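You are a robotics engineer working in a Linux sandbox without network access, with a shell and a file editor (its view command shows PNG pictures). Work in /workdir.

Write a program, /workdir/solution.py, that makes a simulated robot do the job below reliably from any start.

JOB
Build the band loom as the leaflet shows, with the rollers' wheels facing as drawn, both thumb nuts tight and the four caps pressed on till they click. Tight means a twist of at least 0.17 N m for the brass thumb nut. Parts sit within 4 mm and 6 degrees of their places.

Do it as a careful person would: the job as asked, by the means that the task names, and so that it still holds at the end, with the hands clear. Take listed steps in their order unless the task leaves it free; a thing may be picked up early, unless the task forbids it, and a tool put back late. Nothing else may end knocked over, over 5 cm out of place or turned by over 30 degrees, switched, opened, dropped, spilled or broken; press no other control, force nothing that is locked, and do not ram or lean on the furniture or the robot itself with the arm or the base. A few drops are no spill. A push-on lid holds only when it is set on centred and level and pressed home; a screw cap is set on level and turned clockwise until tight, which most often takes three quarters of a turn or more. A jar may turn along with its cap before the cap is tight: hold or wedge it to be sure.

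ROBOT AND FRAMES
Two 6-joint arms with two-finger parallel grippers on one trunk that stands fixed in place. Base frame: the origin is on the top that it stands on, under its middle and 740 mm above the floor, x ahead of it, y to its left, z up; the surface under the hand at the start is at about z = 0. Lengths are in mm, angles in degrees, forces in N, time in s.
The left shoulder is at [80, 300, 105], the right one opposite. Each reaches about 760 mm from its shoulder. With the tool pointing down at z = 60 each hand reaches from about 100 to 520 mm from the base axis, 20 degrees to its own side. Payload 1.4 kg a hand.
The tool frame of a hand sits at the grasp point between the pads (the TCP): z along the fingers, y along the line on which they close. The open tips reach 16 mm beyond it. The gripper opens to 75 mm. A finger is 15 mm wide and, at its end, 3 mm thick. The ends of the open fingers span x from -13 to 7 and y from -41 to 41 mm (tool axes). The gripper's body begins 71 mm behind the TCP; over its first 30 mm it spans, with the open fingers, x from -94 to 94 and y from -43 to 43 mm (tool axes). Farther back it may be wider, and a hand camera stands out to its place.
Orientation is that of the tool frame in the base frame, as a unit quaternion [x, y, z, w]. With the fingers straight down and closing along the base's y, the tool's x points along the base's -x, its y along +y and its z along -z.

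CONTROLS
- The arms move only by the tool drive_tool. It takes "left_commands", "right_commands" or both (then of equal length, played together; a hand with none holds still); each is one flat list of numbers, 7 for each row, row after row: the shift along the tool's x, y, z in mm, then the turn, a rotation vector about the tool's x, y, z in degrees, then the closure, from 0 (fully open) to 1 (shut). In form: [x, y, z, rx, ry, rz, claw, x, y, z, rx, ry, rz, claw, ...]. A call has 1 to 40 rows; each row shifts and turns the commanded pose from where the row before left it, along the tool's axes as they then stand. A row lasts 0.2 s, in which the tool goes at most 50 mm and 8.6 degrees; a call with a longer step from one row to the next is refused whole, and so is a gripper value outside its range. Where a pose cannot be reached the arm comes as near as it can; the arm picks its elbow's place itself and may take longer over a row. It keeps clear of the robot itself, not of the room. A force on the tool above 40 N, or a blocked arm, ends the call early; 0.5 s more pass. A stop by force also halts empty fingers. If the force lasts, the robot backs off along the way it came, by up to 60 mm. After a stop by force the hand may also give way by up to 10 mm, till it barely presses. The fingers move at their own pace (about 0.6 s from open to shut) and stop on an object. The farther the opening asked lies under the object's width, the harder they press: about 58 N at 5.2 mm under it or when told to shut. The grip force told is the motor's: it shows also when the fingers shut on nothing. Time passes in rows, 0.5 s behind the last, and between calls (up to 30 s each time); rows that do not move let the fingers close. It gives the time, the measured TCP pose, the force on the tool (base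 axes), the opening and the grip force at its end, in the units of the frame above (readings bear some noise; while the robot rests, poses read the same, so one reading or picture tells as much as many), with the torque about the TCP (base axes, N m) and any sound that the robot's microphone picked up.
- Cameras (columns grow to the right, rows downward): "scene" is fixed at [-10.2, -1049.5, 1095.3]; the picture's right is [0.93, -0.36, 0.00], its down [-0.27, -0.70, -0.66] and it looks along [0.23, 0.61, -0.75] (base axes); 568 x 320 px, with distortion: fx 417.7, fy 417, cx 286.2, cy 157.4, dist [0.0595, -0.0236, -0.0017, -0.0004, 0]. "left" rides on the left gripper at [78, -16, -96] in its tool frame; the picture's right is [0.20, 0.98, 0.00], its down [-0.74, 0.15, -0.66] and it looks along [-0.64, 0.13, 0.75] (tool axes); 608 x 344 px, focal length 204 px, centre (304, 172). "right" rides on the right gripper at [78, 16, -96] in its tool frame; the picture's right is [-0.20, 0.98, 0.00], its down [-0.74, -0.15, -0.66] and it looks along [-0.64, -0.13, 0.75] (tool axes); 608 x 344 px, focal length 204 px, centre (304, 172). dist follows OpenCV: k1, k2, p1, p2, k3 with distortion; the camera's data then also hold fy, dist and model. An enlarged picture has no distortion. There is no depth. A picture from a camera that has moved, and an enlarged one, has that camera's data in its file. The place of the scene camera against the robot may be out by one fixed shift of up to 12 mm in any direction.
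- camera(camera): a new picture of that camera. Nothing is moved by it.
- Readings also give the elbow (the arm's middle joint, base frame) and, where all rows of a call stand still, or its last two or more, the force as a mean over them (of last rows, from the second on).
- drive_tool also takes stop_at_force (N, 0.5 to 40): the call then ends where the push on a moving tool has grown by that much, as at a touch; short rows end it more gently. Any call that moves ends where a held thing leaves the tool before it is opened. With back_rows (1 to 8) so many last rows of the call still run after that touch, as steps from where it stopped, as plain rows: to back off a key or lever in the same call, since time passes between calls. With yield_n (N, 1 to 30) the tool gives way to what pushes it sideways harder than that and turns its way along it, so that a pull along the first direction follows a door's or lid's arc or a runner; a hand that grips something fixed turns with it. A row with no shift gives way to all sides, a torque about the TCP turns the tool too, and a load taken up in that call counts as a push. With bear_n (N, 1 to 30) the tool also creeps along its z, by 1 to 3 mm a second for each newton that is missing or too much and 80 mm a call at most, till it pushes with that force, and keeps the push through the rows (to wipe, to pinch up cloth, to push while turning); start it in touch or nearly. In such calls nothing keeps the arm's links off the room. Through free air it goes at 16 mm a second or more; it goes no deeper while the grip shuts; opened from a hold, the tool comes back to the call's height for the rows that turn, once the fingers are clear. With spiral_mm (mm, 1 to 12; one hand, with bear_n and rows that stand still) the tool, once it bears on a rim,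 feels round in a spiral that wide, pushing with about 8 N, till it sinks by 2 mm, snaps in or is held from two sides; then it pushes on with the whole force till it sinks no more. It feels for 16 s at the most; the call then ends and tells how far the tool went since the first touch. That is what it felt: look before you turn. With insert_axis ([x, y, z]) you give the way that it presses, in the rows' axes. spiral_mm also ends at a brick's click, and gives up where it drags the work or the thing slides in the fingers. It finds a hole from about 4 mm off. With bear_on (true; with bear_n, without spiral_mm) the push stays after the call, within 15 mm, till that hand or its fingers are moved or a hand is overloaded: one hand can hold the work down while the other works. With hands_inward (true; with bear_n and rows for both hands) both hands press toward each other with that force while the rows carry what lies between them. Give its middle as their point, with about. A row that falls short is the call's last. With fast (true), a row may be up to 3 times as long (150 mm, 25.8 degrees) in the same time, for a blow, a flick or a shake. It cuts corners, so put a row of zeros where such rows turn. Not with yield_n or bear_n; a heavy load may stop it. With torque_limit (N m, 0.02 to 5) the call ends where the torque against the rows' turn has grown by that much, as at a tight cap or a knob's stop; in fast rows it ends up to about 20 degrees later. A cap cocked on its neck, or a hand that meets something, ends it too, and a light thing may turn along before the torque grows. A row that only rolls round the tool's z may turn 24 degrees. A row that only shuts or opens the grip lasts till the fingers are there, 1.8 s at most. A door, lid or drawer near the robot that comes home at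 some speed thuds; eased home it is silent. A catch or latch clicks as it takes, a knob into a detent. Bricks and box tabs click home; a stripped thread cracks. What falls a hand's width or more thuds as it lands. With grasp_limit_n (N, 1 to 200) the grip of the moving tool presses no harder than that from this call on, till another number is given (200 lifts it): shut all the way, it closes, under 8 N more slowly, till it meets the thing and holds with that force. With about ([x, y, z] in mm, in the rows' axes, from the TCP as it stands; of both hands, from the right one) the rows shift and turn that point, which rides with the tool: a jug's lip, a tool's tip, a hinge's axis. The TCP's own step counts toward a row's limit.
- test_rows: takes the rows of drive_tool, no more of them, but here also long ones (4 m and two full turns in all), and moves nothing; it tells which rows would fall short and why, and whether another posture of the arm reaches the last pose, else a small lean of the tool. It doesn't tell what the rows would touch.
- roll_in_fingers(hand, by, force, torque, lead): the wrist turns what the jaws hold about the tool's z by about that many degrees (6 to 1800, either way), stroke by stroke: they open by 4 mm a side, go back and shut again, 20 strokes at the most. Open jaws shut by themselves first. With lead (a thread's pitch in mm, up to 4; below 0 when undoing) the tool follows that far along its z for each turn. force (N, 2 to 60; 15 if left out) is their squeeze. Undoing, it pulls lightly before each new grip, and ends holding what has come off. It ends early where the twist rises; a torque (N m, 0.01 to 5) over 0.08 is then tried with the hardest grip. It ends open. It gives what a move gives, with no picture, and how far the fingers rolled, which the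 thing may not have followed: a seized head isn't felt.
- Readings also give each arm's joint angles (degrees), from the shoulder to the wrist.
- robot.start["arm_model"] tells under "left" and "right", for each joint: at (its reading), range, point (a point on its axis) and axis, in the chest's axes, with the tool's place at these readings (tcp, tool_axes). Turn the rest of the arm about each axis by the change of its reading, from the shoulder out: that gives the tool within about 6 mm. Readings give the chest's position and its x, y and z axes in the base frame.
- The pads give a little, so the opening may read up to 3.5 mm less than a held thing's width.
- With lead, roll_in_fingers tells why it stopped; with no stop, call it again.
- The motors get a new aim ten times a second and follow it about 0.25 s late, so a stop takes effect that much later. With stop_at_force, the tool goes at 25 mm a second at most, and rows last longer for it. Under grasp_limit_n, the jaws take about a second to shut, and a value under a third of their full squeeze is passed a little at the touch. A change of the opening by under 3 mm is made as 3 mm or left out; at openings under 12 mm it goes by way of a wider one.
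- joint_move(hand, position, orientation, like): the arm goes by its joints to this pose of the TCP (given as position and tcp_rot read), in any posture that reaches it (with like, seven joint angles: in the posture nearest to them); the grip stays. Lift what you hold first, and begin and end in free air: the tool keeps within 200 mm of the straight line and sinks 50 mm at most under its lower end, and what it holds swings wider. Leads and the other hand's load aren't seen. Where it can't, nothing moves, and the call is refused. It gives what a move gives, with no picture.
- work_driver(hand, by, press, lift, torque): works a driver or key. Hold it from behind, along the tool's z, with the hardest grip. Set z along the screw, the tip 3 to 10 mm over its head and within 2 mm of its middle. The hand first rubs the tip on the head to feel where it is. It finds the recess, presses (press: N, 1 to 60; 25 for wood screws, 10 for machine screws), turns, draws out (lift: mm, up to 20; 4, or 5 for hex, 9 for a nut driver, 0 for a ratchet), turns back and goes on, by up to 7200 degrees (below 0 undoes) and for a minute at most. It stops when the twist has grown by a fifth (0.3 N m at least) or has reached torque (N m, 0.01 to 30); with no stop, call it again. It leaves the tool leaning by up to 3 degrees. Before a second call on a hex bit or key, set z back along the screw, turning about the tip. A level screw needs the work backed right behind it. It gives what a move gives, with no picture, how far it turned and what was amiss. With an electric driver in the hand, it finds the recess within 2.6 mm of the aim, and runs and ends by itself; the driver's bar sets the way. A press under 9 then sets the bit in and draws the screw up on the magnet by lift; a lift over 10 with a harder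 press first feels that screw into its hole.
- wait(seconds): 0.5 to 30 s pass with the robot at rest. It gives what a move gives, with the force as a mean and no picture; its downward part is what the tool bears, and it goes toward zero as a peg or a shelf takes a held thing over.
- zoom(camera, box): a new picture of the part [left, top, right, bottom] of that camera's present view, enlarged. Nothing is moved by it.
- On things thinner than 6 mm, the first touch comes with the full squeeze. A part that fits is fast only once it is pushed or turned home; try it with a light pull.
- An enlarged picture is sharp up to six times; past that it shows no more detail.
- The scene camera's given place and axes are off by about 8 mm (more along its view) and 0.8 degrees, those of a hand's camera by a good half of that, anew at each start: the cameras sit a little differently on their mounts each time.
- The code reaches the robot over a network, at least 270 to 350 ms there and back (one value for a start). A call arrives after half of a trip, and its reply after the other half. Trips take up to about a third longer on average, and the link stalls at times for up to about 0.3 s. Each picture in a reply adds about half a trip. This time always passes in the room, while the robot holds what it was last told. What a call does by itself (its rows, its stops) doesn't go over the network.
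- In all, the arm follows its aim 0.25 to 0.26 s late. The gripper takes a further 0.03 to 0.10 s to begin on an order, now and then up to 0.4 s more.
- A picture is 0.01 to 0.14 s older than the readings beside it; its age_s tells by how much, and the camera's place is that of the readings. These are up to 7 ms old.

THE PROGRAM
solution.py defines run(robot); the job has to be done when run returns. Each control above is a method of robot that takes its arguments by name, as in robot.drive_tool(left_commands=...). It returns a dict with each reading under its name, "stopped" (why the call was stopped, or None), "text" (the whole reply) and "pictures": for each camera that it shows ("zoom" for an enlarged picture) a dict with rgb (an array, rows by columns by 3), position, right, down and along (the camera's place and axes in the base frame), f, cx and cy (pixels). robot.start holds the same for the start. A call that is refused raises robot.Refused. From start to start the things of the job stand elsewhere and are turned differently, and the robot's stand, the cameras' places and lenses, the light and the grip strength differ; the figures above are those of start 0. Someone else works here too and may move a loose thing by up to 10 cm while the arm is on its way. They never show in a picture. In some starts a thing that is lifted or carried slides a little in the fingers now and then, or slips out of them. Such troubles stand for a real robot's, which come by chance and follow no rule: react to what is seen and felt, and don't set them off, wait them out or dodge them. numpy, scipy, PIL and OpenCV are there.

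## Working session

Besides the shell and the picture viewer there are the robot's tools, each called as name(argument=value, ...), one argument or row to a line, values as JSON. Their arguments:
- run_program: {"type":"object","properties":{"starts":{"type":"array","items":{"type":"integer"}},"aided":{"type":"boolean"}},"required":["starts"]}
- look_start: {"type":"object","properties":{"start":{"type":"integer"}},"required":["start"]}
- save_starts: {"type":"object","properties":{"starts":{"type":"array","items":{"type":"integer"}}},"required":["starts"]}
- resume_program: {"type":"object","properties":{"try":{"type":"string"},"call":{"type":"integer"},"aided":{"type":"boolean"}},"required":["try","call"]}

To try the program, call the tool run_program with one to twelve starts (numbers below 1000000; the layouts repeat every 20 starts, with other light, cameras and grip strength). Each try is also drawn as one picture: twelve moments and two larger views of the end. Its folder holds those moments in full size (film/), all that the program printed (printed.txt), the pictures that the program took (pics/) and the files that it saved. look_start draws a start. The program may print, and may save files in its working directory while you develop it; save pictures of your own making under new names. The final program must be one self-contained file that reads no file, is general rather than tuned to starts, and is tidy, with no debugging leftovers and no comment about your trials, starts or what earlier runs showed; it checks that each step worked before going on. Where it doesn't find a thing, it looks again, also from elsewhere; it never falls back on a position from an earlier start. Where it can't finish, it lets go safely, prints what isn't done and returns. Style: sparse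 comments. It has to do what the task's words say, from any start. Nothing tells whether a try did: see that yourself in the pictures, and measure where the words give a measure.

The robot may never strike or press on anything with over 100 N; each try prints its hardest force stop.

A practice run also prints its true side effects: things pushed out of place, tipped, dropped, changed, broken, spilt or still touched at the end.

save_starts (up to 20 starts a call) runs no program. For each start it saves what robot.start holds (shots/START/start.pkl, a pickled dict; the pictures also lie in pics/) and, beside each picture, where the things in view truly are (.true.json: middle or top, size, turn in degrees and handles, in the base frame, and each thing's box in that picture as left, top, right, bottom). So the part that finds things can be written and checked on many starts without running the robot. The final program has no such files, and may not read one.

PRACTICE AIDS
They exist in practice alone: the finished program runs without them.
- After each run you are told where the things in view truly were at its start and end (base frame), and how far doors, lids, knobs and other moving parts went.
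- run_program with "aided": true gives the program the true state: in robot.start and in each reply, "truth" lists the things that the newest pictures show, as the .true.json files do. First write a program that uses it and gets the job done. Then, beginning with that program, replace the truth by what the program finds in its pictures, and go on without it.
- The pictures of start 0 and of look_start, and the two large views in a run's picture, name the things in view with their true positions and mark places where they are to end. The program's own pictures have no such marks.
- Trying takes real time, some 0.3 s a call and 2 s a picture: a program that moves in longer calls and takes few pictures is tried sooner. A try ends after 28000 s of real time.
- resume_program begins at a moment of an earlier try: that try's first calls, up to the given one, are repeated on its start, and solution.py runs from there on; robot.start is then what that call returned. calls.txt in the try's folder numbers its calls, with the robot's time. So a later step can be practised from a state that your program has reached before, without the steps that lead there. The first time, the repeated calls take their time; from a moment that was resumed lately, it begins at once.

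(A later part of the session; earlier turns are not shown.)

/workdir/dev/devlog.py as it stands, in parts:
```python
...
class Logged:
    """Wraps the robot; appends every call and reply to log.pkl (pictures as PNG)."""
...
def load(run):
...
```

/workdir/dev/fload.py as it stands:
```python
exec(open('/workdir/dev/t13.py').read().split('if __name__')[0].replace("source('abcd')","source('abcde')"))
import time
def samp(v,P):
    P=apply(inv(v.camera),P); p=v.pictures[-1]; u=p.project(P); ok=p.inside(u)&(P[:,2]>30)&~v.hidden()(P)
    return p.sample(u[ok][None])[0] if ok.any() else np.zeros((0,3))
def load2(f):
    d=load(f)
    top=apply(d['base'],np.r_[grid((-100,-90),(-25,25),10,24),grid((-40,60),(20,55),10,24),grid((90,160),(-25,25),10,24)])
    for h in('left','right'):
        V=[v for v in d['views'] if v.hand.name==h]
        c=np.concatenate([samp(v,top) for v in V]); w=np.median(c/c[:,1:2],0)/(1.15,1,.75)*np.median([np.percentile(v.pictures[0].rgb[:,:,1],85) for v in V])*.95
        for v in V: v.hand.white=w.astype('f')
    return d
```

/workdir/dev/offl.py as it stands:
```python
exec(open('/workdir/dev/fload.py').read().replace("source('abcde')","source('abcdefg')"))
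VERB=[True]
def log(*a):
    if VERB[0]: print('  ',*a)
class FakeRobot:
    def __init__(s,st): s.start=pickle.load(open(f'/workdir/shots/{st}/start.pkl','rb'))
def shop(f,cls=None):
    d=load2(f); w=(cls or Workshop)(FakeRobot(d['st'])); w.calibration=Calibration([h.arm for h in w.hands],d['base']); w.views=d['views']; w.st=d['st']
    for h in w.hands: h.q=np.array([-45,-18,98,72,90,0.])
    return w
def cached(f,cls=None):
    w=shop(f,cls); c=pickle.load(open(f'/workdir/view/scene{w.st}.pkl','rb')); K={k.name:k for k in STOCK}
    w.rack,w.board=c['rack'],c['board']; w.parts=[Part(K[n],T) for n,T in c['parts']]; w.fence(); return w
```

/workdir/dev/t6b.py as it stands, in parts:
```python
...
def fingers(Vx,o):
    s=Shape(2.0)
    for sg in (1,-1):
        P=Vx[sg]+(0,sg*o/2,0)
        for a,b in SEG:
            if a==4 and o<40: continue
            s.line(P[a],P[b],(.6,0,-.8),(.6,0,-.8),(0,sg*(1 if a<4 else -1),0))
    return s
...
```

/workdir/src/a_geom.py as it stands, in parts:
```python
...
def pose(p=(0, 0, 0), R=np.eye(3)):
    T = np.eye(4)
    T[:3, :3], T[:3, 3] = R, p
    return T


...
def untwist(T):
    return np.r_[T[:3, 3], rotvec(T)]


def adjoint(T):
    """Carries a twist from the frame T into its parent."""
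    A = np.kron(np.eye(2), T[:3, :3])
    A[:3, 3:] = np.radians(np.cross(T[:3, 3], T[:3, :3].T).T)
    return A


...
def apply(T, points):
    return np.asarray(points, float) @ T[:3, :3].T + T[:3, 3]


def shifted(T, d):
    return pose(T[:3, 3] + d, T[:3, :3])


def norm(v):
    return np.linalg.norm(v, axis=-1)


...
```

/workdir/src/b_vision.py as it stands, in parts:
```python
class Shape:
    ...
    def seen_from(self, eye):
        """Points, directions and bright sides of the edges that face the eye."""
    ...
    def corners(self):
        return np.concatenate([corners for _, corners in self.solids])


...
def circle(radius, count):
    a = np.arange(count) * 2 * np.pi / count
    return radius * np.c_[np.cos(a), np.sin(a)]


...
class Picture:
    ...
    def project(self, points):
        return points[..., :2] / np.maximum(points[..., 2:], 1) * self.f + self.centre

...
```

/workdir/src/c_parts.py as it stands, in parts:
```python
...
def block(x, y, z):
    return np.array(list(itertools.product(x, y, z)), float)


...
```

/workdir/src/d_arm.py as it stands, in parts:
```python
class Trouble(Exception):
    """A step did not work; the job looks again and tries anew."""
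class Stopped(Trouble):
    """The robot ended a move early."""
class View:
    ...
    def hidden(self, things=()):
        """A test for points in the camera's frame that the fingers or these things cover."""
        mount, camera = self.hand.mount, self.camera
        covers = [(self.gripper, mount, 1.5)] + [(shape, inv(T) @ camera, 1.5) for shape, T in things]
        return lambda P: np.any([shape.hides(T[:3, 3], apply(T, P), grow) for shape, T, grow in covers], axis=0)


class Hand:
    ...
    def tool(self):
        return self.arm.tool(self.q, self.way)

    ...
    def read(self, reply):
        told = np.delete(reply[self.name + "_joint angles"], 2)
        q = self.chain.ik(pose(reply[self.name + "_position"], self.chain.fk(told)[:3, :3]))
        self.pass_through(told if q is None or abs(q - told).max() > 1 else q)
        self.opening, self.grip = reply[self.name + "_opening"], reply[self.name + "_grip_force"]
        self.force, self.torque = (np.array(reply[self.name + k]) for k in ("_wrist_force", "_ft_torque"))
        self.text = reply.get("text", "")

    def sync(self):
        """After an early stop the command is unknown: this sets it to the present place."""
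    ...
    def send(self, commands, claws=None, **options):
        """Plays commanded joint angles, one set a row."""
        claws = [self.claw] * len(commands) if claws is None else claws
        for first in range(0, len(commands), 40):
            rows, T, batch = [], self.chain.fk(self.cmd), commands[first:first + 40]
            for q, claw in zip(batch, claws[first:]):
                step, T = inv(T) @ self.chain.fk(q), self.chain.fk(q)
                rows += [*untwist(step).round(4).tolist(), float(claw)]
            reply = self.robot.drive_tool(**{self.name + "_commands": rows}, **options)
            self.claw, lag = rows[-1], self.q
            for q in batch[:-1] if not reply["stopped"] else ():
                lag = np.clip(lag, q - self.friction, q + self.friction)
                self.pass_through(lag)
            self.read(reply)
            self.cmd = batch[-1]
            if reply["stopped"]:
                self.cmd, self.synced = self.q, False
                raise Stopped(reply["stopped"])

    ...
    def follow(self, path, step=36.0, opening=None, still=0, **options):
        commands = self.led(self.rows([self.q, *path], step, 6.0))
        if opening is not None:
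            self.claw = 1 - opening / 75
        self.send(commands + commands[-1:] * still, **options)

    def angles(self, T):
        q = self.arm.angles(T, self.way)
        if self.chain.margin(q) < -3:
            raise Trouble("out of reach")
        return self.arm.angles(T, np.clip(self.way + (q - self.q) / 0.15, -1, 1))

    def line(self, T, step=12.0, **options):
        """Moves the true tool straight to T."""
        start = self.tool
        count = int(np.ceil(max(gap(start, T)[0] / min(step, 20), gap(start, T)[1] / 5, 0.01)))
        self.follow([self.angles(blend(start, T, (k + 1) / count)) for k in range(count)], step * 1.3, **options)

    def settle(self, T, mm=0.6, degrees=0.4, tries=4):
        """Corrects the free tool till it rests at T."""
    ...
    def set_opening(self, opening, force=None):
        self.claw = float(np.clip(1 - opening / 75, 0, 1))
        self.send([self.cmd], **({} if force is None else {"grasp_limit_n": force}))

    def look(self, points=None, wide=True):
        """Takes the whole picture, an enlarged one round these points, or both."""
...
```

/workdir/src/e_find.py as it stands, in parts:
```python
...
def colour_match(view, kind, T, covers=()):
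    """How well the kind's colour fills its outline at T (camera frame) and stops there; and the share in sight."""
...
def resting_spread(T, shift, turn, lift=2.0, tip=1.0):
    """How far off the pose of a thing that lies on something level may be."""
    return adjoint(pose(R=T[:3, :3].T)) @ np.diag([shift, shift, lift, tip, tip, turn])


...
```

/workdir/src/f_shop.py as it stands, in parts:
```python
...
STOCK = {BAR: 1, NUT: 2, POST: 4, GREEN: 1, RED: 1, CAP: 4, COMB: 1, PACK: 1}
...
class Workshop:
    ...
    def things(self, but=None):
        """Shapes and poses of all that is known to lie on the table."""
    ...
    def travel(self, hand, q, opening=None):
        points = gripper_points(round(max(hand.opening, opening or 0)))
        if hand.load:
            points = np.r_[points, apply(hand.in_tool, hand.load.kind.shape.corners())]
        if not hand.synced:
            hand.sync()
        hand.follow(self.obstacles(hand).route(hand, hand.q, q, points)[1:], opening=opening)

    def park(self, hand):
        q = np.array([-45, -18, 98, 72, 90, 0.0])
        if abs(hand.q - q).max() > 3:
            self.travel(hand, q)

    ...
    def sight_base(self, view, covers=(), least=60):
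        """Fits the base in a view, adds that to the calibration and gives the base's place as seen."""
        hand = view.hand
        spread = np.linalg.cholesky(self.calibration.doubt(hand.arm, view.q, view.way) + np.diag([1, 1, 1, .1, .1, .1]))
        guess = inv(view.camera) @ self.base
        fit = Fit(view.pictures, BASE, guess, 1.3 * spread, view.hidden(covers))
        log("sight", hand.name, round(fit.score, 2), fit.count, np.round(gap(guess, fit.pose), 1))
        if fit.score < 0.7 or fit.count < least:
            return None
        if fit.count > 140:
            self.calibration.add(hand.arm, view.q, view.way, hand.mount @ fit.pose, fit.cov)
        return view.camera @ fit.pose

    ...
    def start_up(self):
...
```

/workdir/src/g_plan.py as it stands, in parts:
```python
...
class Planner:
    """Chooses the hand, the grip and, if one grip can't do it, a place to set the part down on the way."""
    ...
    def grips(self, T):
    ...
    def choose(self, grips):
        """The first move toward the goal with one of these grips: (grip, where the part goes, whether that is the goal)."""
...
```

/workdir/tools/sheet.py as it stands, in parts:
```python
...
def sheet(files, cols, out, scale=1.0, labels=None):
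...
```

```bash
cd /workdir && head -5 runs/012_start11/calls.txt; tail -2 runs/012_start11/calls.txt; python - <<'EOF'
import sys; sys.path.insert(0,'dev'); import devlog
L=devlog.load('runs/012_start11'); print(L[1][:2],L[2][:2],L[-1][:2]); print(L[2][3]['text'])
EOF
cat > src/h_job.py <<'EOF'
def backed(T, distance):
    return T @ pose(-distance * Z)


class Builder(Workshop):
    """Picks parts up and brings them to their places."""

    def sight_part(self, hand, part, shift, turn):
        """Corrects the pose of a part that lies before the hand; False if it isn't there."""
        kind, T = part.kind, part.pose
        view = hand.look(apply(T, kind.shape.corners()) + shift * np.sign(kind.shape.corners()))
        covers = self.things(part)
        fit = Fit(view.pictures, kind.shape, inv(view.camera) @ T, resting_spread(T, shift, turn, 2, 0.6), view.hidden(covers))
        colour, _ = colour_match(view, kind, fit.pose)
        log("part", kind.name, round(fit.score, 2), fit.count, round(colour, 2), untwist(inv(T) @ view.camera @ fit.pose), show=(view, fit))
        if fit.score < 0.6 or colour < 0.4:
            return False
        part.pose = view.camera @ fit.pose
        return True

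    def sight_load(self, view, slack=1.0):
        """Measures how the held part sits in the fingers."""
        hand = view.hand
        spread = adjoint(inv(hand.in_tool)) @ np.diag([2.5 * slack, 0.5, 2.5 * slack, 0.7, 3 * slack, 0.7])
        fit = Fit(view.pictures, hand.load.kind.shape, inv(hand.mount) @ hand.in_tool, spread, view.hidden(self.things()))
        log("load", round(fit.score, 2), fit.count, untwist(hand.mount @ fit.pose @ inv(hand.in_tool)), show=(view, fit))
        if fit.score > 0.55:
            hand.in_tool = hand.mount @ fit.pose
        return fit.score > 0.55

    def load_points(self, hand):
        return apply(hand.tool @ hand.in_tool, hand.load.kind.shape.corners())

    def pick(self, part, grip):
        hand = grip.hand
        self.park(self.hands[hand is self.left])
        self.travel(hand, hand.angles(backed(part.pose @ grip.pose, grip.stand_off)), 75)
        if not self.sight_part(hand, part, 5, 4):
            raise Trouble("the part is not where it was")
        hand.line(backed(part.pose @ grip.pose, grip.stand_off - 15))
        self.sight_part(hand, part, 2, 2)
        T = part.pose @ grip.pose
        hand.line(backed(T, grip.stand_off - 18), opening=grip.opening)
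        hand.line(backed(T, 1.5))
        log("arrived", untwist(inv(T) @ hand.tool))
        hand.settle(T)
        log("settled", untwist(inv(T) @ hand.tool))
        hand.set_opening(0)
        log("shut", hand.opening, hand.grip, untwist(inv(T) @ hand.tool))
        in_tool = inv(hand.tool) @ part.pose
        centred = inv(grip.pose)
        hand.load, hand.in_tool = part, shifted(centred, (in_tool - centred)[:3, 3] * (1, 0, 1))
        hand.line(shifted(hand.tool, 40 * Z))
        self.sight_load(hand.look(self.load_points(hand)))

    def aim(self, hand, goal):
        """Looks at the base and the held part together; gives the tool's pose that puts the part at the goal."""
        around = apply(self.base @ goal, block((-45, 45), (-45, 45), (DECK - goal[2, 3],)))
        view = hand.look(np.r_[self.load_points(hand), around])
        self.sight_load(view, 0.5)
        base = self.sight_base(view, self.things()[1:] + [(hand.load.kind.shape, hand.tool @ hand.in_tool)])
        if base is None:
            raise Trouble("the base is out of sight")
        log("off", untwist(inv(base @ goal) @ hand.tool @ hand.in_tool))
        return base @ goal @ inv(hand.in_tool)

    def hover(self, hand, goal, entry):
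        """Brings the held part just over the place where it begins to go in."""
        self.travel(hand, hand.angles(shifted(self.base @ goal @ inv(hand.in_tool), (entry + 25) * Z)))
        T = self.aim(hand, goal)
        hand.line(shifted(T, (entry + 5) * Z))
        for _ in range(3):
            hand.settle(shifted(T, (entry + 4) * Z), 0.4, 0.3)
            T = self.aim(hand, goal)
            if norm((T - hand.tool)[:2, 3]) < 0.5:
                break
        return T

    def release(self, hand, grip):
        hand.load = None
        hand.set_opening(grip.opening)
        hand.line(backed(hand.tool, grip.stand_off))
EOF
cat > dev/rt.py <<'EOF'
# runtime helpers for dev solutions
import sys,os,glob,pickle,time,types,copyreg; sys.path.insert(0,'/workdir/dev')
import devlog, numpy as np, cv2
np.set_printoptions(precision=2,suppress=True,linewidth=170)
def source(names=None):
    return '\n\n'.join(open(f).read() for f in sorted(glob.glob('/workdir/src/*.py')) if names is None or os.path.basename(f)[0] in names)
_log=[None,0,None]
def log(*a,show=None):
    if _log[0] is None: _log[0]=open('log.txt','w')
    n=_log[2].n if _log[2] else 0
    print(n,*[round(float(v),2) if isinstance(v,(float,np.floating)) else v for v in a],file=_log[0],flush=True)
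    if show:
        view,fit=show; os.makedirs('fits',exist_ok=True); name='fits/%04d.jpg'%n
        if _log[1] is None or _log[1]==0 or _log[1][0] is not view: _log[1]=(view,[np.ascontiguousarray(p.rgb[:,:,::-1]).astype('u1') for p in view.pictures],0)
        for p,im in zip(view.pictures,_log[1][1]):
            e=fit.shape.seen_from(inv(fit.pose)[:3,3]); P=apply(fit.pose,e[:,0]); ok=P[:,2]>10
            if fit.hidden and len(P): ok&=~fit.hidden(P)
            for u,v in p.project(P[ok]):
                if abs(u)<1e4 and abs(v)<1e4: cv2.circle(im,(int(round(u*16)),int(round(v*16))),13,(255,0,0) if fit.shape is BASE else (0,0,255),-1,cv2.LINE_AA,4)
        cv2.imwrite(name,np.hstack([cv2.resize(i,(608,344)) for i in _log[1][1]]),[1,92])
built=types.ModuleType('built'); sys.modules['built']=built; built.log=log
exec(compile(source(),'built','exec'),built.__dict__)
globals().update({k:v for k,v in built.__dict__.items() if not k.startswith('__')})
def _kind(name): return {k.name:k for k in STOCK}[name]
_kind.__module__='built'; _kind.__qualname__='_kind'; built._kind=_kind
copyreg.pickle(Kind,lambda k:(_kind,(k.name,)))
def wrap_robot(robot,first=0):
    _log[2]=devlog.Logged(robot,first); return _log[2]
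def checkpoint(job,name,**extra):
    r=job.left.robot; views=job.views; job.views=[]
    for h in job.hands: h.robot=None
    pickle.dump((r.n,job,extra),open(name+'.pkl','wb')); log('checkpoint',name)
    for h in job.hands: h.robot=r
    job.views=views
def restore(robot,path):
    n,job,extra=pickle.load(open('/workdir/runs/'+path+'.pkl','rb')); r=wrap_robot(robot,n)
    for h in job.hands: h.robot=r
    return r,job,extra
EOF
sed -i 's/np.round(gap(guess, fit.pose), 1))/untwist(inv(guess) @ fit.pose), show=(view, fit))/' src/f_shop.py
sed -i 's/^def log(\*a):/def log(*a,show=None):/' dev/offl.py
cat > solution.py <<'EOF'
exec(open('/workdir/dev/rt.py').read())
def run(robot):
    robot=wrap_robot(robot); w=Builder(robot); w.start_up(); checkpoint(w,'up')
    part=[p for p in w.parts if p.kind is BAR][0]; goal=pose((-66,0,70))
    pl=Planner(w,part,goal); grip,T,final=pl.choose(pl.grips(part.pose)); hand=grip.hand
    w.pick(part,grip); goal=inv(w.base)@T
    T=w.hover(hand,goal,21.5)
    for dz in (15,8,2,-2,-5):
        hand.line(shifted(T,dz*Z),6); log('down',dz,untwist(inv(T@hand.in_tool)@hand.tool@hand.in_tool),hand.force)
    w.aim(hand,goal)
    w.release(hand,grip); part.goal=goal; checkpoint(w,'bar')
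    part=min([p for p in w.parts if p.kind is NUT],key=lambda p:p.pose[0,3]); goal=pose((-66,-34,82.5))
    pl=Planner(w,part,goal); grip,T,final=pl.choose(pl.grips(part.pose)); hand=grip.hand
    w.pick(part,grip); goal=inv(w.base)@T
    if final:
        T=w.hover(hand,goal,9.5); checkpoint(w,'nut',T=T,goal=goal,grip=grip)
        for dz in (10,7,4,1):
            hand.line(shifted(T,dz*Z),6); log('down',dz,untwist(inv(T@hand.in_tool)@hand.tool@hand.in_tool),hand.force)
        w.aim(hand,goal)
EOF
```

```text
1 3.1 s joint_move
2 6.2 s drive_tool
3 6.5 s zoom
4 7.0 s camera
5 8.2 s joint_move
57 127.6 s drive_tool
58 128.9 s wait
(1, 'joint_move') (2, 'drive_tool') (58, 'wait')
time: 6.2
left_position: [231.1, 473.6, 226.4]
left_tcp_rot: [-0.372, 0.896, 0.097, 0.221]
left_wrist_force: [3.3, 2.3, 5.0]
left_ft_torque: [-0.02, 0.07, 0.01]
left_opening: 74.9
left_grip_force: 0.0
left_joint angles: [-45.0, -17.6, 0.0, 97.4, 72.4, 90.6, -0.1]
left_elbow: [17.9, 258.2, 357.1]
right_position: [394.8, -295.7, 129.2]
right_tcp_rot: [0.001, 1.0, 0.003, -0.01]
right_wrist_force: [0.1, -0.6, 0.3]
right_ft_torque: [-0.01, -0.01, -0.02]
right_opening: 74.9
right_grip_force: 0.0
right_joint angles: [0.5, 25.2, 0.0, 72.9, 83.0, 89.7, 0.6]
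right_elbow: [193.1, -299.1, 344.0]
left joints allow a turn about the tool's z of: [130.0, -130.0]
chest position: [0.0, -0.1, 104.9]
chest axes: [[1.0, 0.0, 0.0], [0.0, 1.0, 0.0], [0.0, 0.0, 1.0]]
```

run_program(
  starts=[9],
)

```text
start 9: the program ran to its end; ended at 269 s after 143 calls; force stops 0; side effects: lm nut0 is still touched; picture: runs/013_start9/film.png
truly, at the start (base frame, mm): notched loom post middle [262.0, 266.0, 54.0], turned -92.0 degrees; notched loom post middle [327.0, 264.0, 54.0], turned -92.0 degrees; notched loom post middle [259.0, 184.0, 54.0], turned -92.0 degrees; green cloth roller middle [316.0, -336.0, 30.0], turned -89.0 degrees; red warp roller middle [317.0, -408.0, 30.0], turned -89.0 degrees; white warp comb middle [433.0, 171.0, 47.0], turned -92.0 degrees; orange card pack middle [427.0, 255.0, 37.0], turned -92.0 degrees; brown clamp bar middle [324.0, -510.0, 6.0], turned 129.0 degrees; black post cap middle [182.0, -102.0, 10.0], turned 143.0 degrees; black post cap middle [221.0, -36.0, 10.0], turned -115.0 degrees; black post cap middle [508.0, -82.0, 10.0], turned -157.0 degrees; black post cap middle [479.0, -220.0, 10.0], turned 112.0 degrees; brass thumb nut middle [467.0, -134.0, 7.0], turned -159.0 degrees; brass thumb nut middle [478.0, -510.0, 7.0], turned 5.0 degrees; blue parts rack middle [365.0, 221.0, 10.0], turned -92.0 degrees; blue parts board middle [373.0, -371.0, 16.0], turned -89.0 degrees
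truly, at the end (base frame, mm): notched loom post middle [262.0, 266.0, 54.0], turned -92.0 degrees; notched loom post middle [327.0, 264.0, 54.0], turned -92.0 degrees; notched loom post middle [259.0, 184.0, 54.0], turned -92.0 degrees; notched loom post middle [324.0, 182.0, 54.0], turned -92.0 degrees; green cloth roller middle [316.0, -336.0, 30.0], turned -89.0 degrees; red warp roller middle [317.0, -408.0, 30.0], turned -89.0 degrees; white warp comb middle [433.0, 171.0, 47.0], turned -92.0 degrees; orange card pack middle [427.0, 255.0, 37.0], turned -92.0 degrees; brown clamp bar middle [331.0, -24.0, 73.0], turned 90.0 degrees; black post cap middle [182.0, -102.0, 10.0], turned 143.0 degrees; black post cap middle [221.0, -36.0, 10.0], turned -115.0 degrees; black post cap middle [508.0, -82.0, 10.0], turned -157.0 degrees; black post cap middle [479.0, -220.0, 10.0], turned 112.0 degrees; brass thumb nut middle [298.0, -24.0, 91.0], turned -130.0 degrees; brass thumb nut middle [478.0, -510.0, 7.0], turned 5.0 degrees; loom base middle [332.0, -90.0, 44.0], turned -90.0 degrees
truly, parts that move: teal kit box left side turns from 90 (shut) to 0 (open) degrees: 0 at the start, 0 to 0 on the way, 0 at the end; teal kit box left back ear turns from 90 (shut) to 0 (open) degrees: 0 at the start, 0 to 0 on the way, 0 at the end
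```

```bash
cd /workdir && sed -n '/checkpoint up/,$p' runs/013_start9/log.txt; ls runs/013_start9/fits | tr '\n' ' '
```

```text
54 checkpoint up
54 plan bar right final 4.1 tilt 8 w 22
57 part bar 1.0 91 0.96 [-0.3  -0.19 -0.39  0.23  0.06 -0.01]
60 part bar 1.0 91 0.96 [-0.03  0.39 -0.26  0.16  0.05  0.03]
62 arrived [-1.6   0.51 -0.42 -0.16 -0.07 -0.02]
64 settled [ 0.12  0.19  0.29 -0.11 -0.01 -0.18]
65 shut 20.9 56.3 [ 0.06  0.05  0.31 -0.12 -0.   -0.11]
68 load 1.0 74 [ 0.87 -0.08 -0.54  0.1   0.06  0.18]
71 load 0.99 74 [-0.01  0.01 -0.03  0.01  0.12 -0.06]
71 sight right 0.99 400 [ 0.69  0.45  0.84 -0.   -0.15 -0.03]
71 off [ 2.2   1.59 47.22 -0.25 -0.33  0.03]
78 load 1.0 74 [ 0.02  0.01 -0.06  0.02 -0.02 -0.01]
78 sight right 0.99 426 [ 0.3  -0.25  0.43  0.02 -0.14 -0.07]
78 off [-1.34  0.81 24.65  0.41  0.29  0.05]
84 load 1.0 74 [-0.   -0.02  0.05  0.01  0.02 -0.  ]
84 sight right 1.0 399 [-0.1   0.17  0.69 -0.    0.07 -0.1 ]
84 off [-0.33  0.41 25.04  0.05  0.18 -0.01]
90 load 0.99 74 [ 0.02  0.01 -0.05  0.02  0.   -0.02]
90 sight right 0.99 396 [ 0.06 -0.27  0.01 -0.01 -0.05  0.02]
90 off [ 0.21 -0.63 25.87  0.07  0.09  0.2 ]
91 down 15 [-0.35  0.7  11.04  0.33  0.33  0.19] [ 1.4  0.3 -1.4]
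92 down 8 [-0.33  0.76  9.78 -0.04 -0.03  0.14] [5.5 3.3 4.8]
93 down 2 [-0.28  0.74  9.08 -0.19 -0.17  0.1 ] [1.5 1.4 6.7]
94 down -2 [-0.13  0.79  8.94 -0.31 -0.33  0.15] [ 3.6  3.7 10.5]
95 down -5 [-0.49  0.53  8.75 -0.75 -0.74  0.05] [ 4.6  4.  10.6]
97 load 0.97 60 [-0.17 -0.01  0.04 -0.02  0.63 -0.13]
97 sight right 0.99 427 [ 0.61  0.55 -0.75  0.04 -0.16 -0.01]
97 off [-0.21  1.07  9.39 -0.07 -0.92  0.2 ]
99 checkpoint bar
99 plan nut right final 3.9 tilt 0 w 25
102 part nut 0.97 69 0.99 [ 3.99  1.68 -0.67  0.04  0.03 -0.02]
105 part nut 0.97 68 0.98 [-0.08  0.   -0.39  0.02  0.02 -0.  ]
107 arrived [-1.31  1.07 -2.57  0.07 -0.03  0.01]
111 settled [-0.74  0.48 -0.49 -0.08 -0.08 -0.08]
112 shut 23.5 56.1 [-0.63  0.34 -0.51  0.01 -0.06 -0.09]
115 load 0.83 48 [-0.74  0.09 -0.08  0.01  0.2   0.  ]
118 load 0.92 48 [-0.09  0.04  0.18  0.02  0.09 -0.  ]
118 sight right 0.99 269 [ 0.86 -0.16  0.15 -0.06 -0.2   0.07]
118 off [-2.75  3.19 29.56  0.19  0.62  0.39]
125 load 0.98 48 [-0.02 -0.02  0.04  0.04  0.06 -0.  ]
125 sight right 1.0 257 [ 0.15 -0.15  0.3  -0.   -0.06  0.08]
125 off [-0.78  2.26 12.22  0.18  0.26  0.03]
131 load 1.0 48 [ 0.02  0.    0.03  0.03 -0.05 -0.  ]
131 sight right 1.0 262 [ 1.29  1.26  0.73 -0.01  0.01 -0.28]
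131 off [ 0.13  2.29 12.61  0.19 -0.    0.07]
137 load 0.98 48 [-0.05  0.1   0.04  0.03  0.03 -0.  ]
137 sight right 1.0 261 [-0.11 -0.1   0.23  0.04 -0.04  0.04]
137 off [ 1.43  1.   14.98  0.25 -0.23 -0.26]
137 checkpoint nut
138 down 10 [-0.36  0.11 12.39  0.02  0.02  0.04] [1.  1.  1.9]
139 down 7 [ 0.15 -2.03  8.94 -0.34  0.09  0.21] [0.6 1.8 2.2]
140 down 4 [-0.22 -2.2   7.22 -0.1  -0.17 -0.13] [3.2 1.8 5. ]
141 down 1 [-0.33 -1.99  6.94 -0.24 -0.37 -0.28] [4.  1.7 7. ]
143 load 0.98 48 [ 0.06 -0.07 -0.02  0.05 -0.22  0.  ]
143 sight right 1.0 267 [-0.99 -1.61 -0.43 -0.1   0.1   0.18]
143 off [ 0.64 -1.08  7.09 -0.19 -0.3  -0.44]
0012.jpg 0014.jpg 0016.jpg 0018.jpg 0033.jpg 0035.jpg 0037.jpg 0039.jpg 0041.jpg 0057.jpg 0060.jpg 0068.jpg 0071.jpg 0078.jpg 0084.jpg 0090.jpg 0097.jpg 0102.jpg 0105.jpg 0115.jpg 0118.jpg 0125.jpg 0131.jpg 0137.jpg 0143.jpg 
```

```bash
cd /workdir && cat > tools/fits.py <<'EOF'
import sys,glob,cv2,numpy as np
sys.path.insert(0,'/workdir/tools'); from sheet import sheet
run=glob.glob('/workdir/runs/'+sys.argv[1]+'*')[0]; wide='w' in sys.argv[2]
ims=[cv2.imread('%s/fits/%04d.jpg'%(run,int(n))) for n in sys.argv[3:]]
sheet([i if wide else np.ascontiguousarray(i[:,:608]) for i in ims],int(sys.argv[2].strip('w')),'/workdir/view/s.png',1.0,sys.argv[3:])
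EOF
python tools/fits.py 013_start9 2 60 90 97 105 137 143
```

```text
(no output)
```

View /workdir/view/s.png

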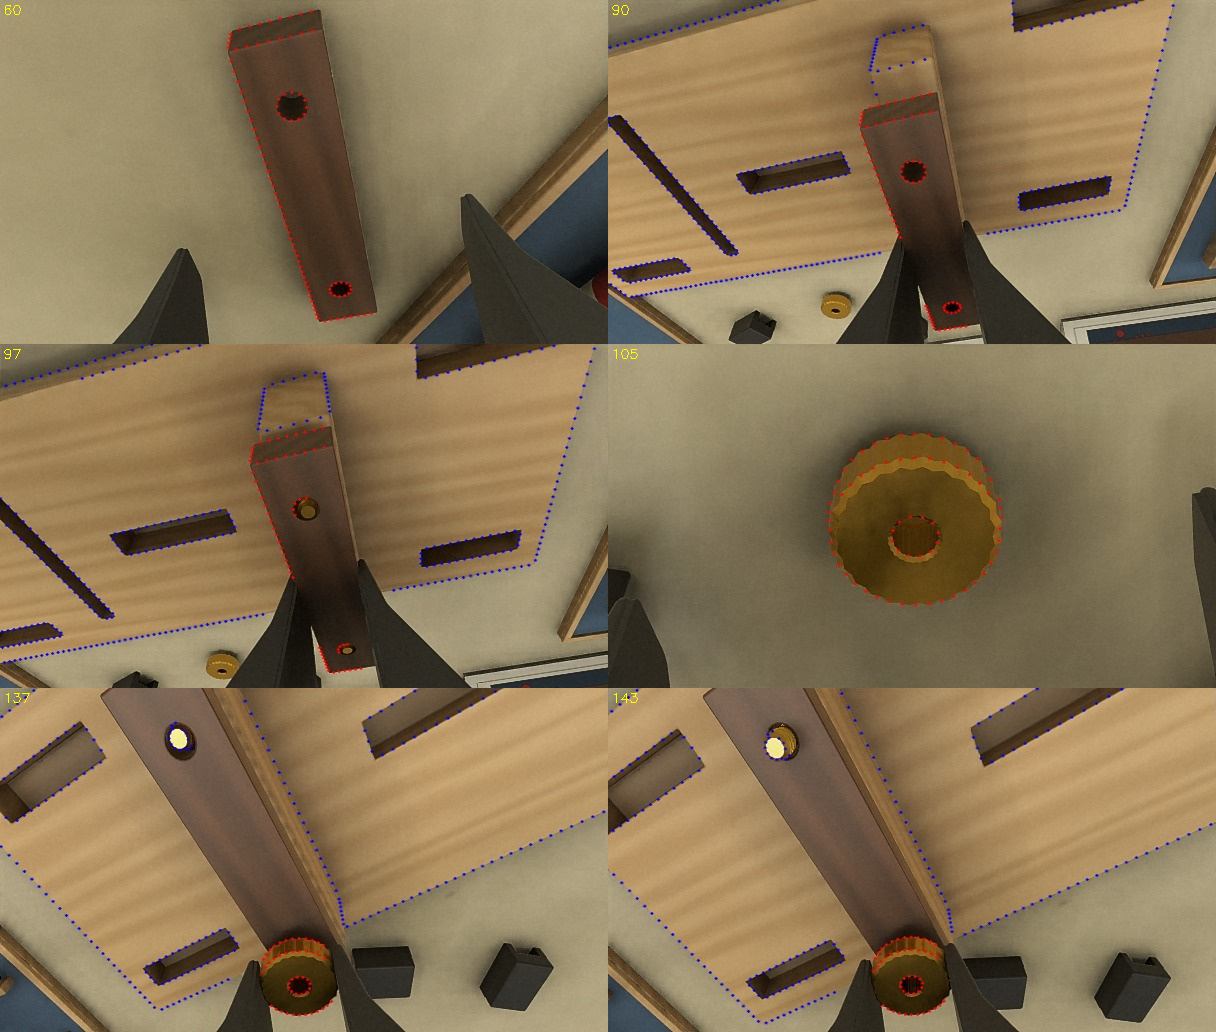

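```bash
cd /workdir && cat > solution.py <<'EOF'
exec(open('/workdir/dev/rt.py').read())
def run(robot):
    robot=wrap_robot(robot); w=Builder(robot); out=[]
    for h in w.hands: h.sync(); w.park(h)
    h=w.right
    for q0 in ([35,25,75,80,90,40],[0,50,45,65,90,-30]):
        q0=np.array(q0,float); q0=h.chain.ik(shifted(h.chain.fk(q0),(170-h.chain.fk(q0)[2,3])*Z))
        h.follow([q0],still=2); c=q0.copy()
        log('pose',q0,h.chain.fk(q0)[:3,3])
        seq=list(np.arange(.8,1.7,.1))+list(np.arange(1.0,-.3,-.4))+list(np.arange(-.3,-1.3,-.1))
        for d in seq:
            h.send([c+d*h.FRICTION/.55]*2); log('step %.1f'%d,h.q-c,h.q-h.cmd,h.force)
        for amp,n,hold in ((1.6,10,1),(1.6,10,2),(1.5,6,2),(2,12,1),(1.6,10,1),(1.6,10,2)):
            for s in (1,-1):
                h.send([c+s*2*h.FRICTION]*2)
                rows=[c+h.FRICTION*a*(-1)**(k+1)*s for k,a in enumerate(np.linspace(amp,.6,n)) for _ in range(hold)]
                h.send(rows+[c]); log('dither',amp,n,hold,s,h.q-c,(h.chain.fk(h.q)-h.chain.fk(c))[:3,3])
        w.park(h)
EOF
```

```text
(no output)
```

run_program(
  starts=[9],
)

```text
start 9: the program crashed; ended at 105 s after 53 calls; force stops 0; side effects: none; picture: runs/014_start9/film.png
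truly, at the start (base frame, mm): notched loom post middle [262.0, 266.0, 54.0], turned -92.0 degrees; notched loom post middle [327.0, 264.0, 54.0], turned -92.0 degrees; notched loom post middle [259.0, 184.0, 54.0], turned -92.0 degrees; green cloth roller middle [316.0, -336.0, 30.0], turned -89.0 degrees; red warp roller middle [317.0, -408.0, 30.0], turned -89.0 degrees; white warp comb middle [433.0, 171.0, 47.0], turned -92.0 degrees; orange card pack middle [427.0, 255.0, 37.0], turned -92.0 degrees; brown clamp bar middle [324.0, -510.0, 6.0], turned 129.0 degrees; black post cap middle [182.0, -102.0, 10.0], turned 143.0 degrees; black post cap middle [221.0, -36.0, 10.0], turned -115.0 degrees; black post cap middle [508.0, -82.0, 10.0], turned -157.0 degrees; black post cap middle [479.0, -220.0, 10.0], turned 112.0 degrees; brass thumb nut middle [467.0, -134.0, 7.0], turned -159.0 degrees; brass thumb nut middle [478.0, -510.0, 7.0], turned 5.0 degrees; blue parts rack middle [365.0, 221.0, 10.0], turned -92.0 degrees; blue parts board middle [373.0, -371.0, 16.0], turned -89.0 degrees
truly, at the end (base frame, mm): notched loom post middle [262.0, 266.0, 54.0], turned -92.0 degrees; notched loom post middle [327.0, 264.0, 54.0], turned -92.0 degrees; notched loom post middle [259.0, 184.0, 54.0], turned -92.0 degrees; notched loom post middle [324.0, 182.0, 54.0], turned -92.0 degrees; green cloth roller middle [316.0, -336.0, 30.0], turned -89.0 degrees; red warp roller middle [317.0, -408.0, 30.0], turned -89.0 degrees; white warp comb middle [433.0, 171.0, 47.0], turned -92.0 degrees; orange card pack middle [427.0, 255.0, 37.0], turned -92.0 degrees; brown clamp bar middle [324.0, -510.0, 6.0], turned 129.0 degrees; black post cap middle [182.0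, -102.0, 10.0], turned 143.0 degrees; black post cap middle [508.0, -82.0, 10.0], turned -157.0 degrees; black post cap middle [479.0, -220.0, 10.0], turned 112.0 degrees; brass thumb nut middle [467.0, -134.0, 7.0], turned -159.0 degrees; brass thumb nut middle [478.0, -510.0, 7.0], turned 5.0 degrees; loom base middle [332.0, -90.0, 44.0], turned -90.0 degrees; brass dome nut middle [274.0, 485.0, 17.0], turned 90.0 degrees
Traceback (most recent call last):
  File "solution.py", line 18, in run
    w.park(h)
    ~~~~~~^^^
  File "built", line 1105, in park
  File "built", line 1100, in travel
  File "built", line 775, in follow
  File "built", line 741, in send
  File "/workdir/dev/devlog.py", line 18, in call
    try: r=fn(**kw)
           ~~^^^^^^
Refused: row 1 steps farther than a row can; nothing moved
```

```bash
cd /workdir && cat runs/014_start9/log.txt
```

```text
5 pose [35.   27.31 60.17 92.52 90.   40.  ] [330.08 -76.35 170.01]
6 step 0.8 [-17.71 -10.57   9.6   -5.13   0.5   -8.81] [-18.03 -11.37   8.8   -5.54  -0.14  -9.35] [ 0.6 -0.8  1.6]
7 step 0.9 [-17.57 -10.55  10.17  -5.22   0.8   -8.27] [-17.93 -11.45   9.27  -5.68   0.08  -8.88] [ 0.4 -0.9  0.6]
8 step 1.0 [-17.57 -10.46  10.37  -5.22   0.8   -8.37] [-17.97 -11.46   9.37  -5.72   0.    -9.04] [-2.8 -1.7 -0.4]
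9 step 1.1 [-17.55 -10.34  10.23  -5.09   0.8   -8.35] [-17.99 -11.44   9.13  -5.65  -0.08  -9.09] [-0.7 -1.   0.9]
10 step 1.2 [-17.46  -9.78  10.14  -4.76   1.    -8.26] [-17.94 -10.98   8.94  -5.37   0.04  -9.07] [-1.2 -1.1  0. ]
11 step 1.3 [-17.51  -9.7   10.3   -4.9    1.    -8.31] [-18.03 -11.     9.    -5.56  -0.04  -9.18] [-2.5 -0.8  0.2]
12 step 1.4 [-17.51  -9.7   10.3   -4.9    1.    -8.31] [-18.07 -11.1    8.9   -5.61  -0.12  -9.25] [-1.1  0.2  0.5]
13 step 1.5 [-17.39  -9.48  10.43  -4.75   1.3   -8.29] [-17.99 -10.98   8.93  -5.51   0.1   -9.29] [-2.5 -1.7 -0.5]
14 step 1.6 [-17.29  -9.34  10.58  -4.64   1.3   -8.29] [-17.93 -10.94   8.98  -5.46   0.02  -9.36] [-0.1  0.4  1.9]
15 step 1.0 [-17.36  -9.42  10.61  -4.7    1.2   -8.26] [-17.76 -10.42   9.61  -5.2    0.4   -8.93] [-1.5 -1.  -0.4]
16 step 0.6 [-17.51  -9.42  10.14  -4.92   1.1   -8.31] [-17.75 -10.02   9.54  -5.23   0.62  -8.71] [-4.  -1.2 -4.5]
17 step 0.2 [-17.68  -9.56  10.02  -5.06   0.49  -8.87] [-17.76  -9.76   9.82  -5.16   0.33  -9.01] [-1.3  0.6 -1.8]
18 step -0.2 [-17.8   -9.64   8.98  -4.94   0.3   -8.8 ] [-17.72  -9.44   9.18  -4.84   0.46  -8.66] [-0.2  0.4 -2.4]
19 step -0.3 [-17.81  -9.76   8.51  -5.05  -0.    -9.01] [-17.69  -9.46   8.81  -4.9    0.24  -8.81] [-1.4  0.6 -2.6]
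20 step -0.4 [-17.84 -10.04   8.43  -5.09  -0.19  -8.94] [-17.68  -9.64   8.83  -4.89   0.13  -8.67] [5.4 2.2 3.1]
21 step -0.5 [-17.86 -10.02   8.41  -5.09  -0.2   -8.96] [-17.66  -9.52   8.91  -4.83   0.2   -8.63] [2.2 1.2 1. ]
22 step -0.6 [-18.   -10.24   8.52  -5.28  -0.5   -9.4 ] [-17.76  -9.64   9.12  -4.98  -0.02  -9.  ] [ 1.4  1.  -0.4]
23 step -0.7 [-17.94 -10.32   8.18  -5.36  -0.5   -9.44] [-17.66  -9.62   8.88  -5.     0.06  -8.96] [6.  2.7 3.8]
24 step -0.8 [-18.02 -10.44   8.25  -5.41  -0.6   -9.42] [-17.7   -9.64   9.05  -5.     0.04  -8.88] [ 2.   1.1 -0.2]
25 step -0.9 [-18.02 -10.59   8.24  -5.35  -0.7   -9.42] [-17.66  -9.69   9.14  -4.89   0.02  -8.82] [2.  1.5 1. ]
26 step -1.0 [-18.22 -11.01   8.23  -5.43  -1.    -9.52] [-17.82 -10.01   9.23  -4.92  -0.2   -8.85] [2.7 1.1 1.4]
27 step -1.1 [-18.22 -11.03   8.26  -5.43  -1.    -9.51] [-17.78  -9.93   9.36  -4.87  -0.12  -8.77] [ 0.   0.1 -1.4]
28 step -1.2 [-18.28 -11.09   7.91  -5.42  -1.3   -9.88] [-17.8   -9.89   9.11  -4.81  -0.34  -9.08] [2.8 1.4 0.5]
30 dither 1.6 10 1 1 [-17.78 -10.6    9.91  -5.6    0.09  -8.78] [  34.7  -105.56   18.5 ]
32 dither 1.6 10 1 -1 [-17.9  -10.54   9.68  -5.44  -0.1   -8.9 ] [  34.8  -105.76   19.2 ]
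34 dither 1.6 10 2 1 [-17.76 -10.67   9.89  -5.72   0.1   -8.86] [  35.1  -105.46   18.9 ]
36 dither 1.6 10 2 -1 [-17.97 -10.62   9.68  -5.66   0.    -9.17] [  35.8  -106.36   19.5 ]
38 dither 1.5 6 2 1 [-18.11 -10.47   9.31  -5.24  -0.1   -9.31] [  35.5  -107.06   20.3 ]
40 dither 1.5 6 2 -1 [-18.08 -10.55   9.54  -5.59   0.    -9.38] [  36.2  -107.06   19.7 ]
42 dither 2 12 1 1 [-17.86 -10.39   9.37  -5.29  -0.1   -8.96] [  35.2  -105.46   19.6 ]
44 dither 2 12 1 -1 [-17.95 -10.53   9.41  -5.58   0.09  -9.15] [  36.4  -106.36   20.1 ]
46 dither 1.6 10 1 1 [-17.87 -10.46   9.85  -5.6   -0.1   -9.07] [  35.   -105.66   18.  ]
48 dither 1.6 10 1 -1 [-17.97 -10.54   9.2   -5.46  -0.1   -9.37] [  36.3  -106.06   21.1 ]
50 dither 1.6 10 2 1 [-17.98 -10.48   9.66  -5.48  -0.01  -9.18] [  35.3  -106.56   18.9 ]
52 dither 1.6 10 2 -1 [-18.13 -10.8    9.09  -5.59  -0.09  -9.43] [  37.1  -106.86   22.9 ]
```

```bash
cd /workdir && python - <<'EOF'
import sys; sys.path.insert(0,'dev'); import devlog, numpy as np
L=devlog.load('runs/014_start9')
for k in (5,6,17,18,19):
    print(k,L[k][1],len(L[k][2]['right_commands'])//7,L[k][3]['stopped']); print('\n'.join(l for l in L[k][3]['text'].split('\n') if not l.startswith(('left','chest'))))
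EOF
```

```text
5 drive_tool 17 None
time: 13.6
right_position: [364.8, -180.7, 193.1]
right_tcp_rot: [0.122, 0.991, 0.028, 0.054]
right_wrist_force: [-0.2, -0.8, 0.2]
right_ft_torque: [0.05, 0.02, 0.09]
right_opening: 75.0
right_grip_force: 0.1
right_joint angles: [17.1, 16.5, 0.0, 69.4, 87.2, 89.5, 31.2]
right_elbow: [150.9, -272.0, 357.9]
right hand out of reach, approached as far as the arm can: row 12 (row 12: joint 4 at its end (1 is at the shoulder); short by 11.0 mm and 1.0 degrees)
right joints allow a turn about the tool's z of: [80.0, -20.0]
6 drive_tool 2 None
time: 14.9
right_position: [364.0, -183.0, 189.5]
right_tcp_rot: [0.121, 0.991, 0.018, 0.051]
right_wrist_force: [0.6, -0.8, 1.6]
right_ft_torque: [0.05, 0.01, 0.03]
right_opening: 75.0
right_grip_force: 0.1
right_joint angles: [17.3, 16.7, 0.0, 69.8, 87.4, 90.5, 31.2]
right_elbow: [151.8, -270.9, 357.9]
right joints allow a turn about the tool's z of: [80.0, -160.0]
17 drive_tool 2 None
time: 28.8
right_position: [363.8, -182.9, 182.5]
right_tcp_rot: [0.121, 0.992, 0.012, 0.038]
right_wrist_force: [-1.3, 0.6, -1.8]
right_ft_torque: [-0.04, 0.04, -0.04]
right_opening: 75.0
right_grip_force: 0.1
right_joint angles: [17.4, 17.8, 0.0, 70.1, 87.5, 90.5, 31.2]
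right_elbow: [156.1, -270.0, 356.1]
right joints allow a turn about the tool's z of: [90.0, -160.0]
18 drive_tool 2 None
time: 30.0
right_position: [366.3, -182.2, 187.1]
right_tcp_rot: [0.122, 0.991, 0.018, 0.046]
right_wrist_force: [-0.2, 0.4, -2.4]
right_ft_torque: [0.0, 0.0, -0.07]
right_opening: 75.0
right_grip_force: 0.0
right_joint angles: [17.2, 17.6, 0.0, 69.3, 87.5, 90.3, 31.2]
right_elbow: [154.9, -270.9, 357.0]
right joints allow a turn about the tool's z of: [90.0, -160.0]
19 drive_tool 2 None
time: 31.2
right_position: [367.6, -181.1, 189.7]
right_tcp_rot: [0.12, 0.991, 0.022, 0.05]
right_wrist_force: [-1.4, 0.6, -2.6]
right_ft_torque: [-0.04, -0.05, 0.0]
right_opening: 75.0
right_grip_force: 0.1
right_joint angles: [17.2, 17.6, 0.0, 68.6, 87.5, 90.0, 31.0]
right_elbow: [154.9, -270.9, 357.0]
right joints allow a turn about the tool's z of: [90.0, -160.0]
```

```bash
cd /workdir && python - <<'EOF'
p='src/d_arm.py'; s=open(p).read()
s=s.replace('''            if reply["stopped"]:
                self.cmd, self.synced = self.q, False
                raise Stopped(reply["stopped"])''','''            if reply["stopped"] or "out of reach" in self.text:
                self.cmd, self.synced = self.q, False
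                raise Stopped(reply["stopped"] or "out of reach")''')
open(p,'w').write(s)
EOF
cat > solution.py <<'EOF'
exec(open('/workdir/dev/rt.py').read())
def run(robot):
    robot=wrap_robot(robot); w=Builder(robot); out=[]
    for h in w.hands: h.sync(); w.park(h)
    h=w.right
    for q0 in ([30,30,70,70,90,40],):
        q0=np.array(q0,float); q0=h.chain.ik(shifted(h.chain.fk(q0),(150-h.chain.fk(q0)[2,3])*Z))
        h.follow([q0],still=2); c=q0.copy()
        log('pose',q0,h.chain.fk(q0)[:3,3])
        seq=list(np.arange(.8,1.9,.1))+list(np.arange(1.4,-.3,-.4))+list(np.arange(-.3,-1.5,-.1))
        for d in seq:
            h.send([c+d*h.FRICTION/.55]*2); log('step %.1f'%d,h.q-c,h.q-h.cmd,h.force)
        for k in range(3): h.send([h.cmd]*3); log('hold',h.q-c)
        for amp,n,hold in ((1.6,10,1),(1.6,10,2),(1.5,6,2),(2,12,1),(1.6,10,1),(1.6,10,2)):
            for s in (1,-1):
                h.send([c+s*2*h.FRICTION]*2); log('   ',h.q-h.cmd)
                rows=[c+h.FRICTION*a*(-1)**(k+1)*s for k,a in enumerate(np.linspace(amp,.6,n)) for _ in range(hold)]
                h.send(rows+[c]); log('dither',amp,n,hold,s,h.q-c,(h.chain.fk(h.q)-h.chain.fk(c))[:3,3])
EOF
```

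```text
(no output)
```

run_program(
  starts=[9],
)

```text
start 9: the program ran to its end; ended at 116 s after 60 calls; force stops 0; side effects: none; picture: runs/015_start9/film.png
truly, at the start (base frame, mm): notched loom post middle [262.0, 266.0, 54.0], turned -92.0 degrees; notched loom post middle [327.0, 264.0, 54.0], turned -92.0 degrees; notched loom post middle [259.0, 184.0, 54.0], turned -92.0 degrees; green cloth roller middle [316.0, -336.0, 30.0], turned -89.0 degrees; red warp roller middle [317.0, -408.0, 30.0], turned -89.0 degrees; white warp comb middle [433.0, 171.0, 47.0], turned -92.0 degrees; orange card pack middle [427.0, 255.0, 37.0], turned -92.0 degrees; brown clamp bar middle [324.0, -510.0, 6.0], turned 129.0 degrees; black post cap middle [182.0, -102.0, 10.0], turned 143.0 degrees; black post cap middle [221.0, -36.0, 10.0], turned -115.0 degrees; black post cap middle [508.0, -82.0, 10.0], turned -157.0 degrees; black post cap middle [479.0, -220.0, 10.0], turned 112.0 degrees; brass thumb nut middle [467.0, -134.0, 7.0], turned -159.0 degrees; brass thumb nut middle [478.0, -510.0, 7.0], turned 5.0 degrees; blue parts rack middle [365.0, 221.0, 10.0], turned -92.0 degrees; blue parts board middle [373.0, -371.0, 16.0], turned -89.0 degrees
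truly, at the end (base frame, mm): notched loom post middle [262.0, 266.0, 54.0], turned -92.0 degrees; notched loom post middle [327.0, 264.0, 54.0], turned -92.0 degrees; notched loom post middle [259.0, 184.0, 54.0], turned -92.0 degrees; notched loom post middle [324.0, 182.0, 54.0], turned -92.0 degrees; green cloth roller middle [316.0, -336.0, 30.0], turned -89.0 degrees; red warp roller middle [317.0, -408.0, 30.0], turned -89.0 degrees; white warp comb middle [433.0, 171.0, 47.0], turned -92.0 degrees; orange card pack middle [427.0, 255.0, 37.0], turned -92.0 degrees; brown clamp bar middle [324.0, -510.0, 6.0], turned 129.0 degrees; black post cap middle [182.0, -102.0, 10.0], turned 143.0 degrees; black post cap middle [508.0, -82.0, 10.0], turned -157.0 degrees; black post cap middle [479.0, -220.0, 10.0], turned 112.0 degrees; brass thumb nut middle [467.0, -134.0, 7.0], turned -159.0 degrees; brass thumb nut middle [478.0, -510.0, 7.0], turned 5.0 degrees; loom base middle [332.0, -90.0, 44.0], turned -90.0 degrees; brass dome nut middle [274.0, 485.0, 17.0], turned 90.0 degrees
```

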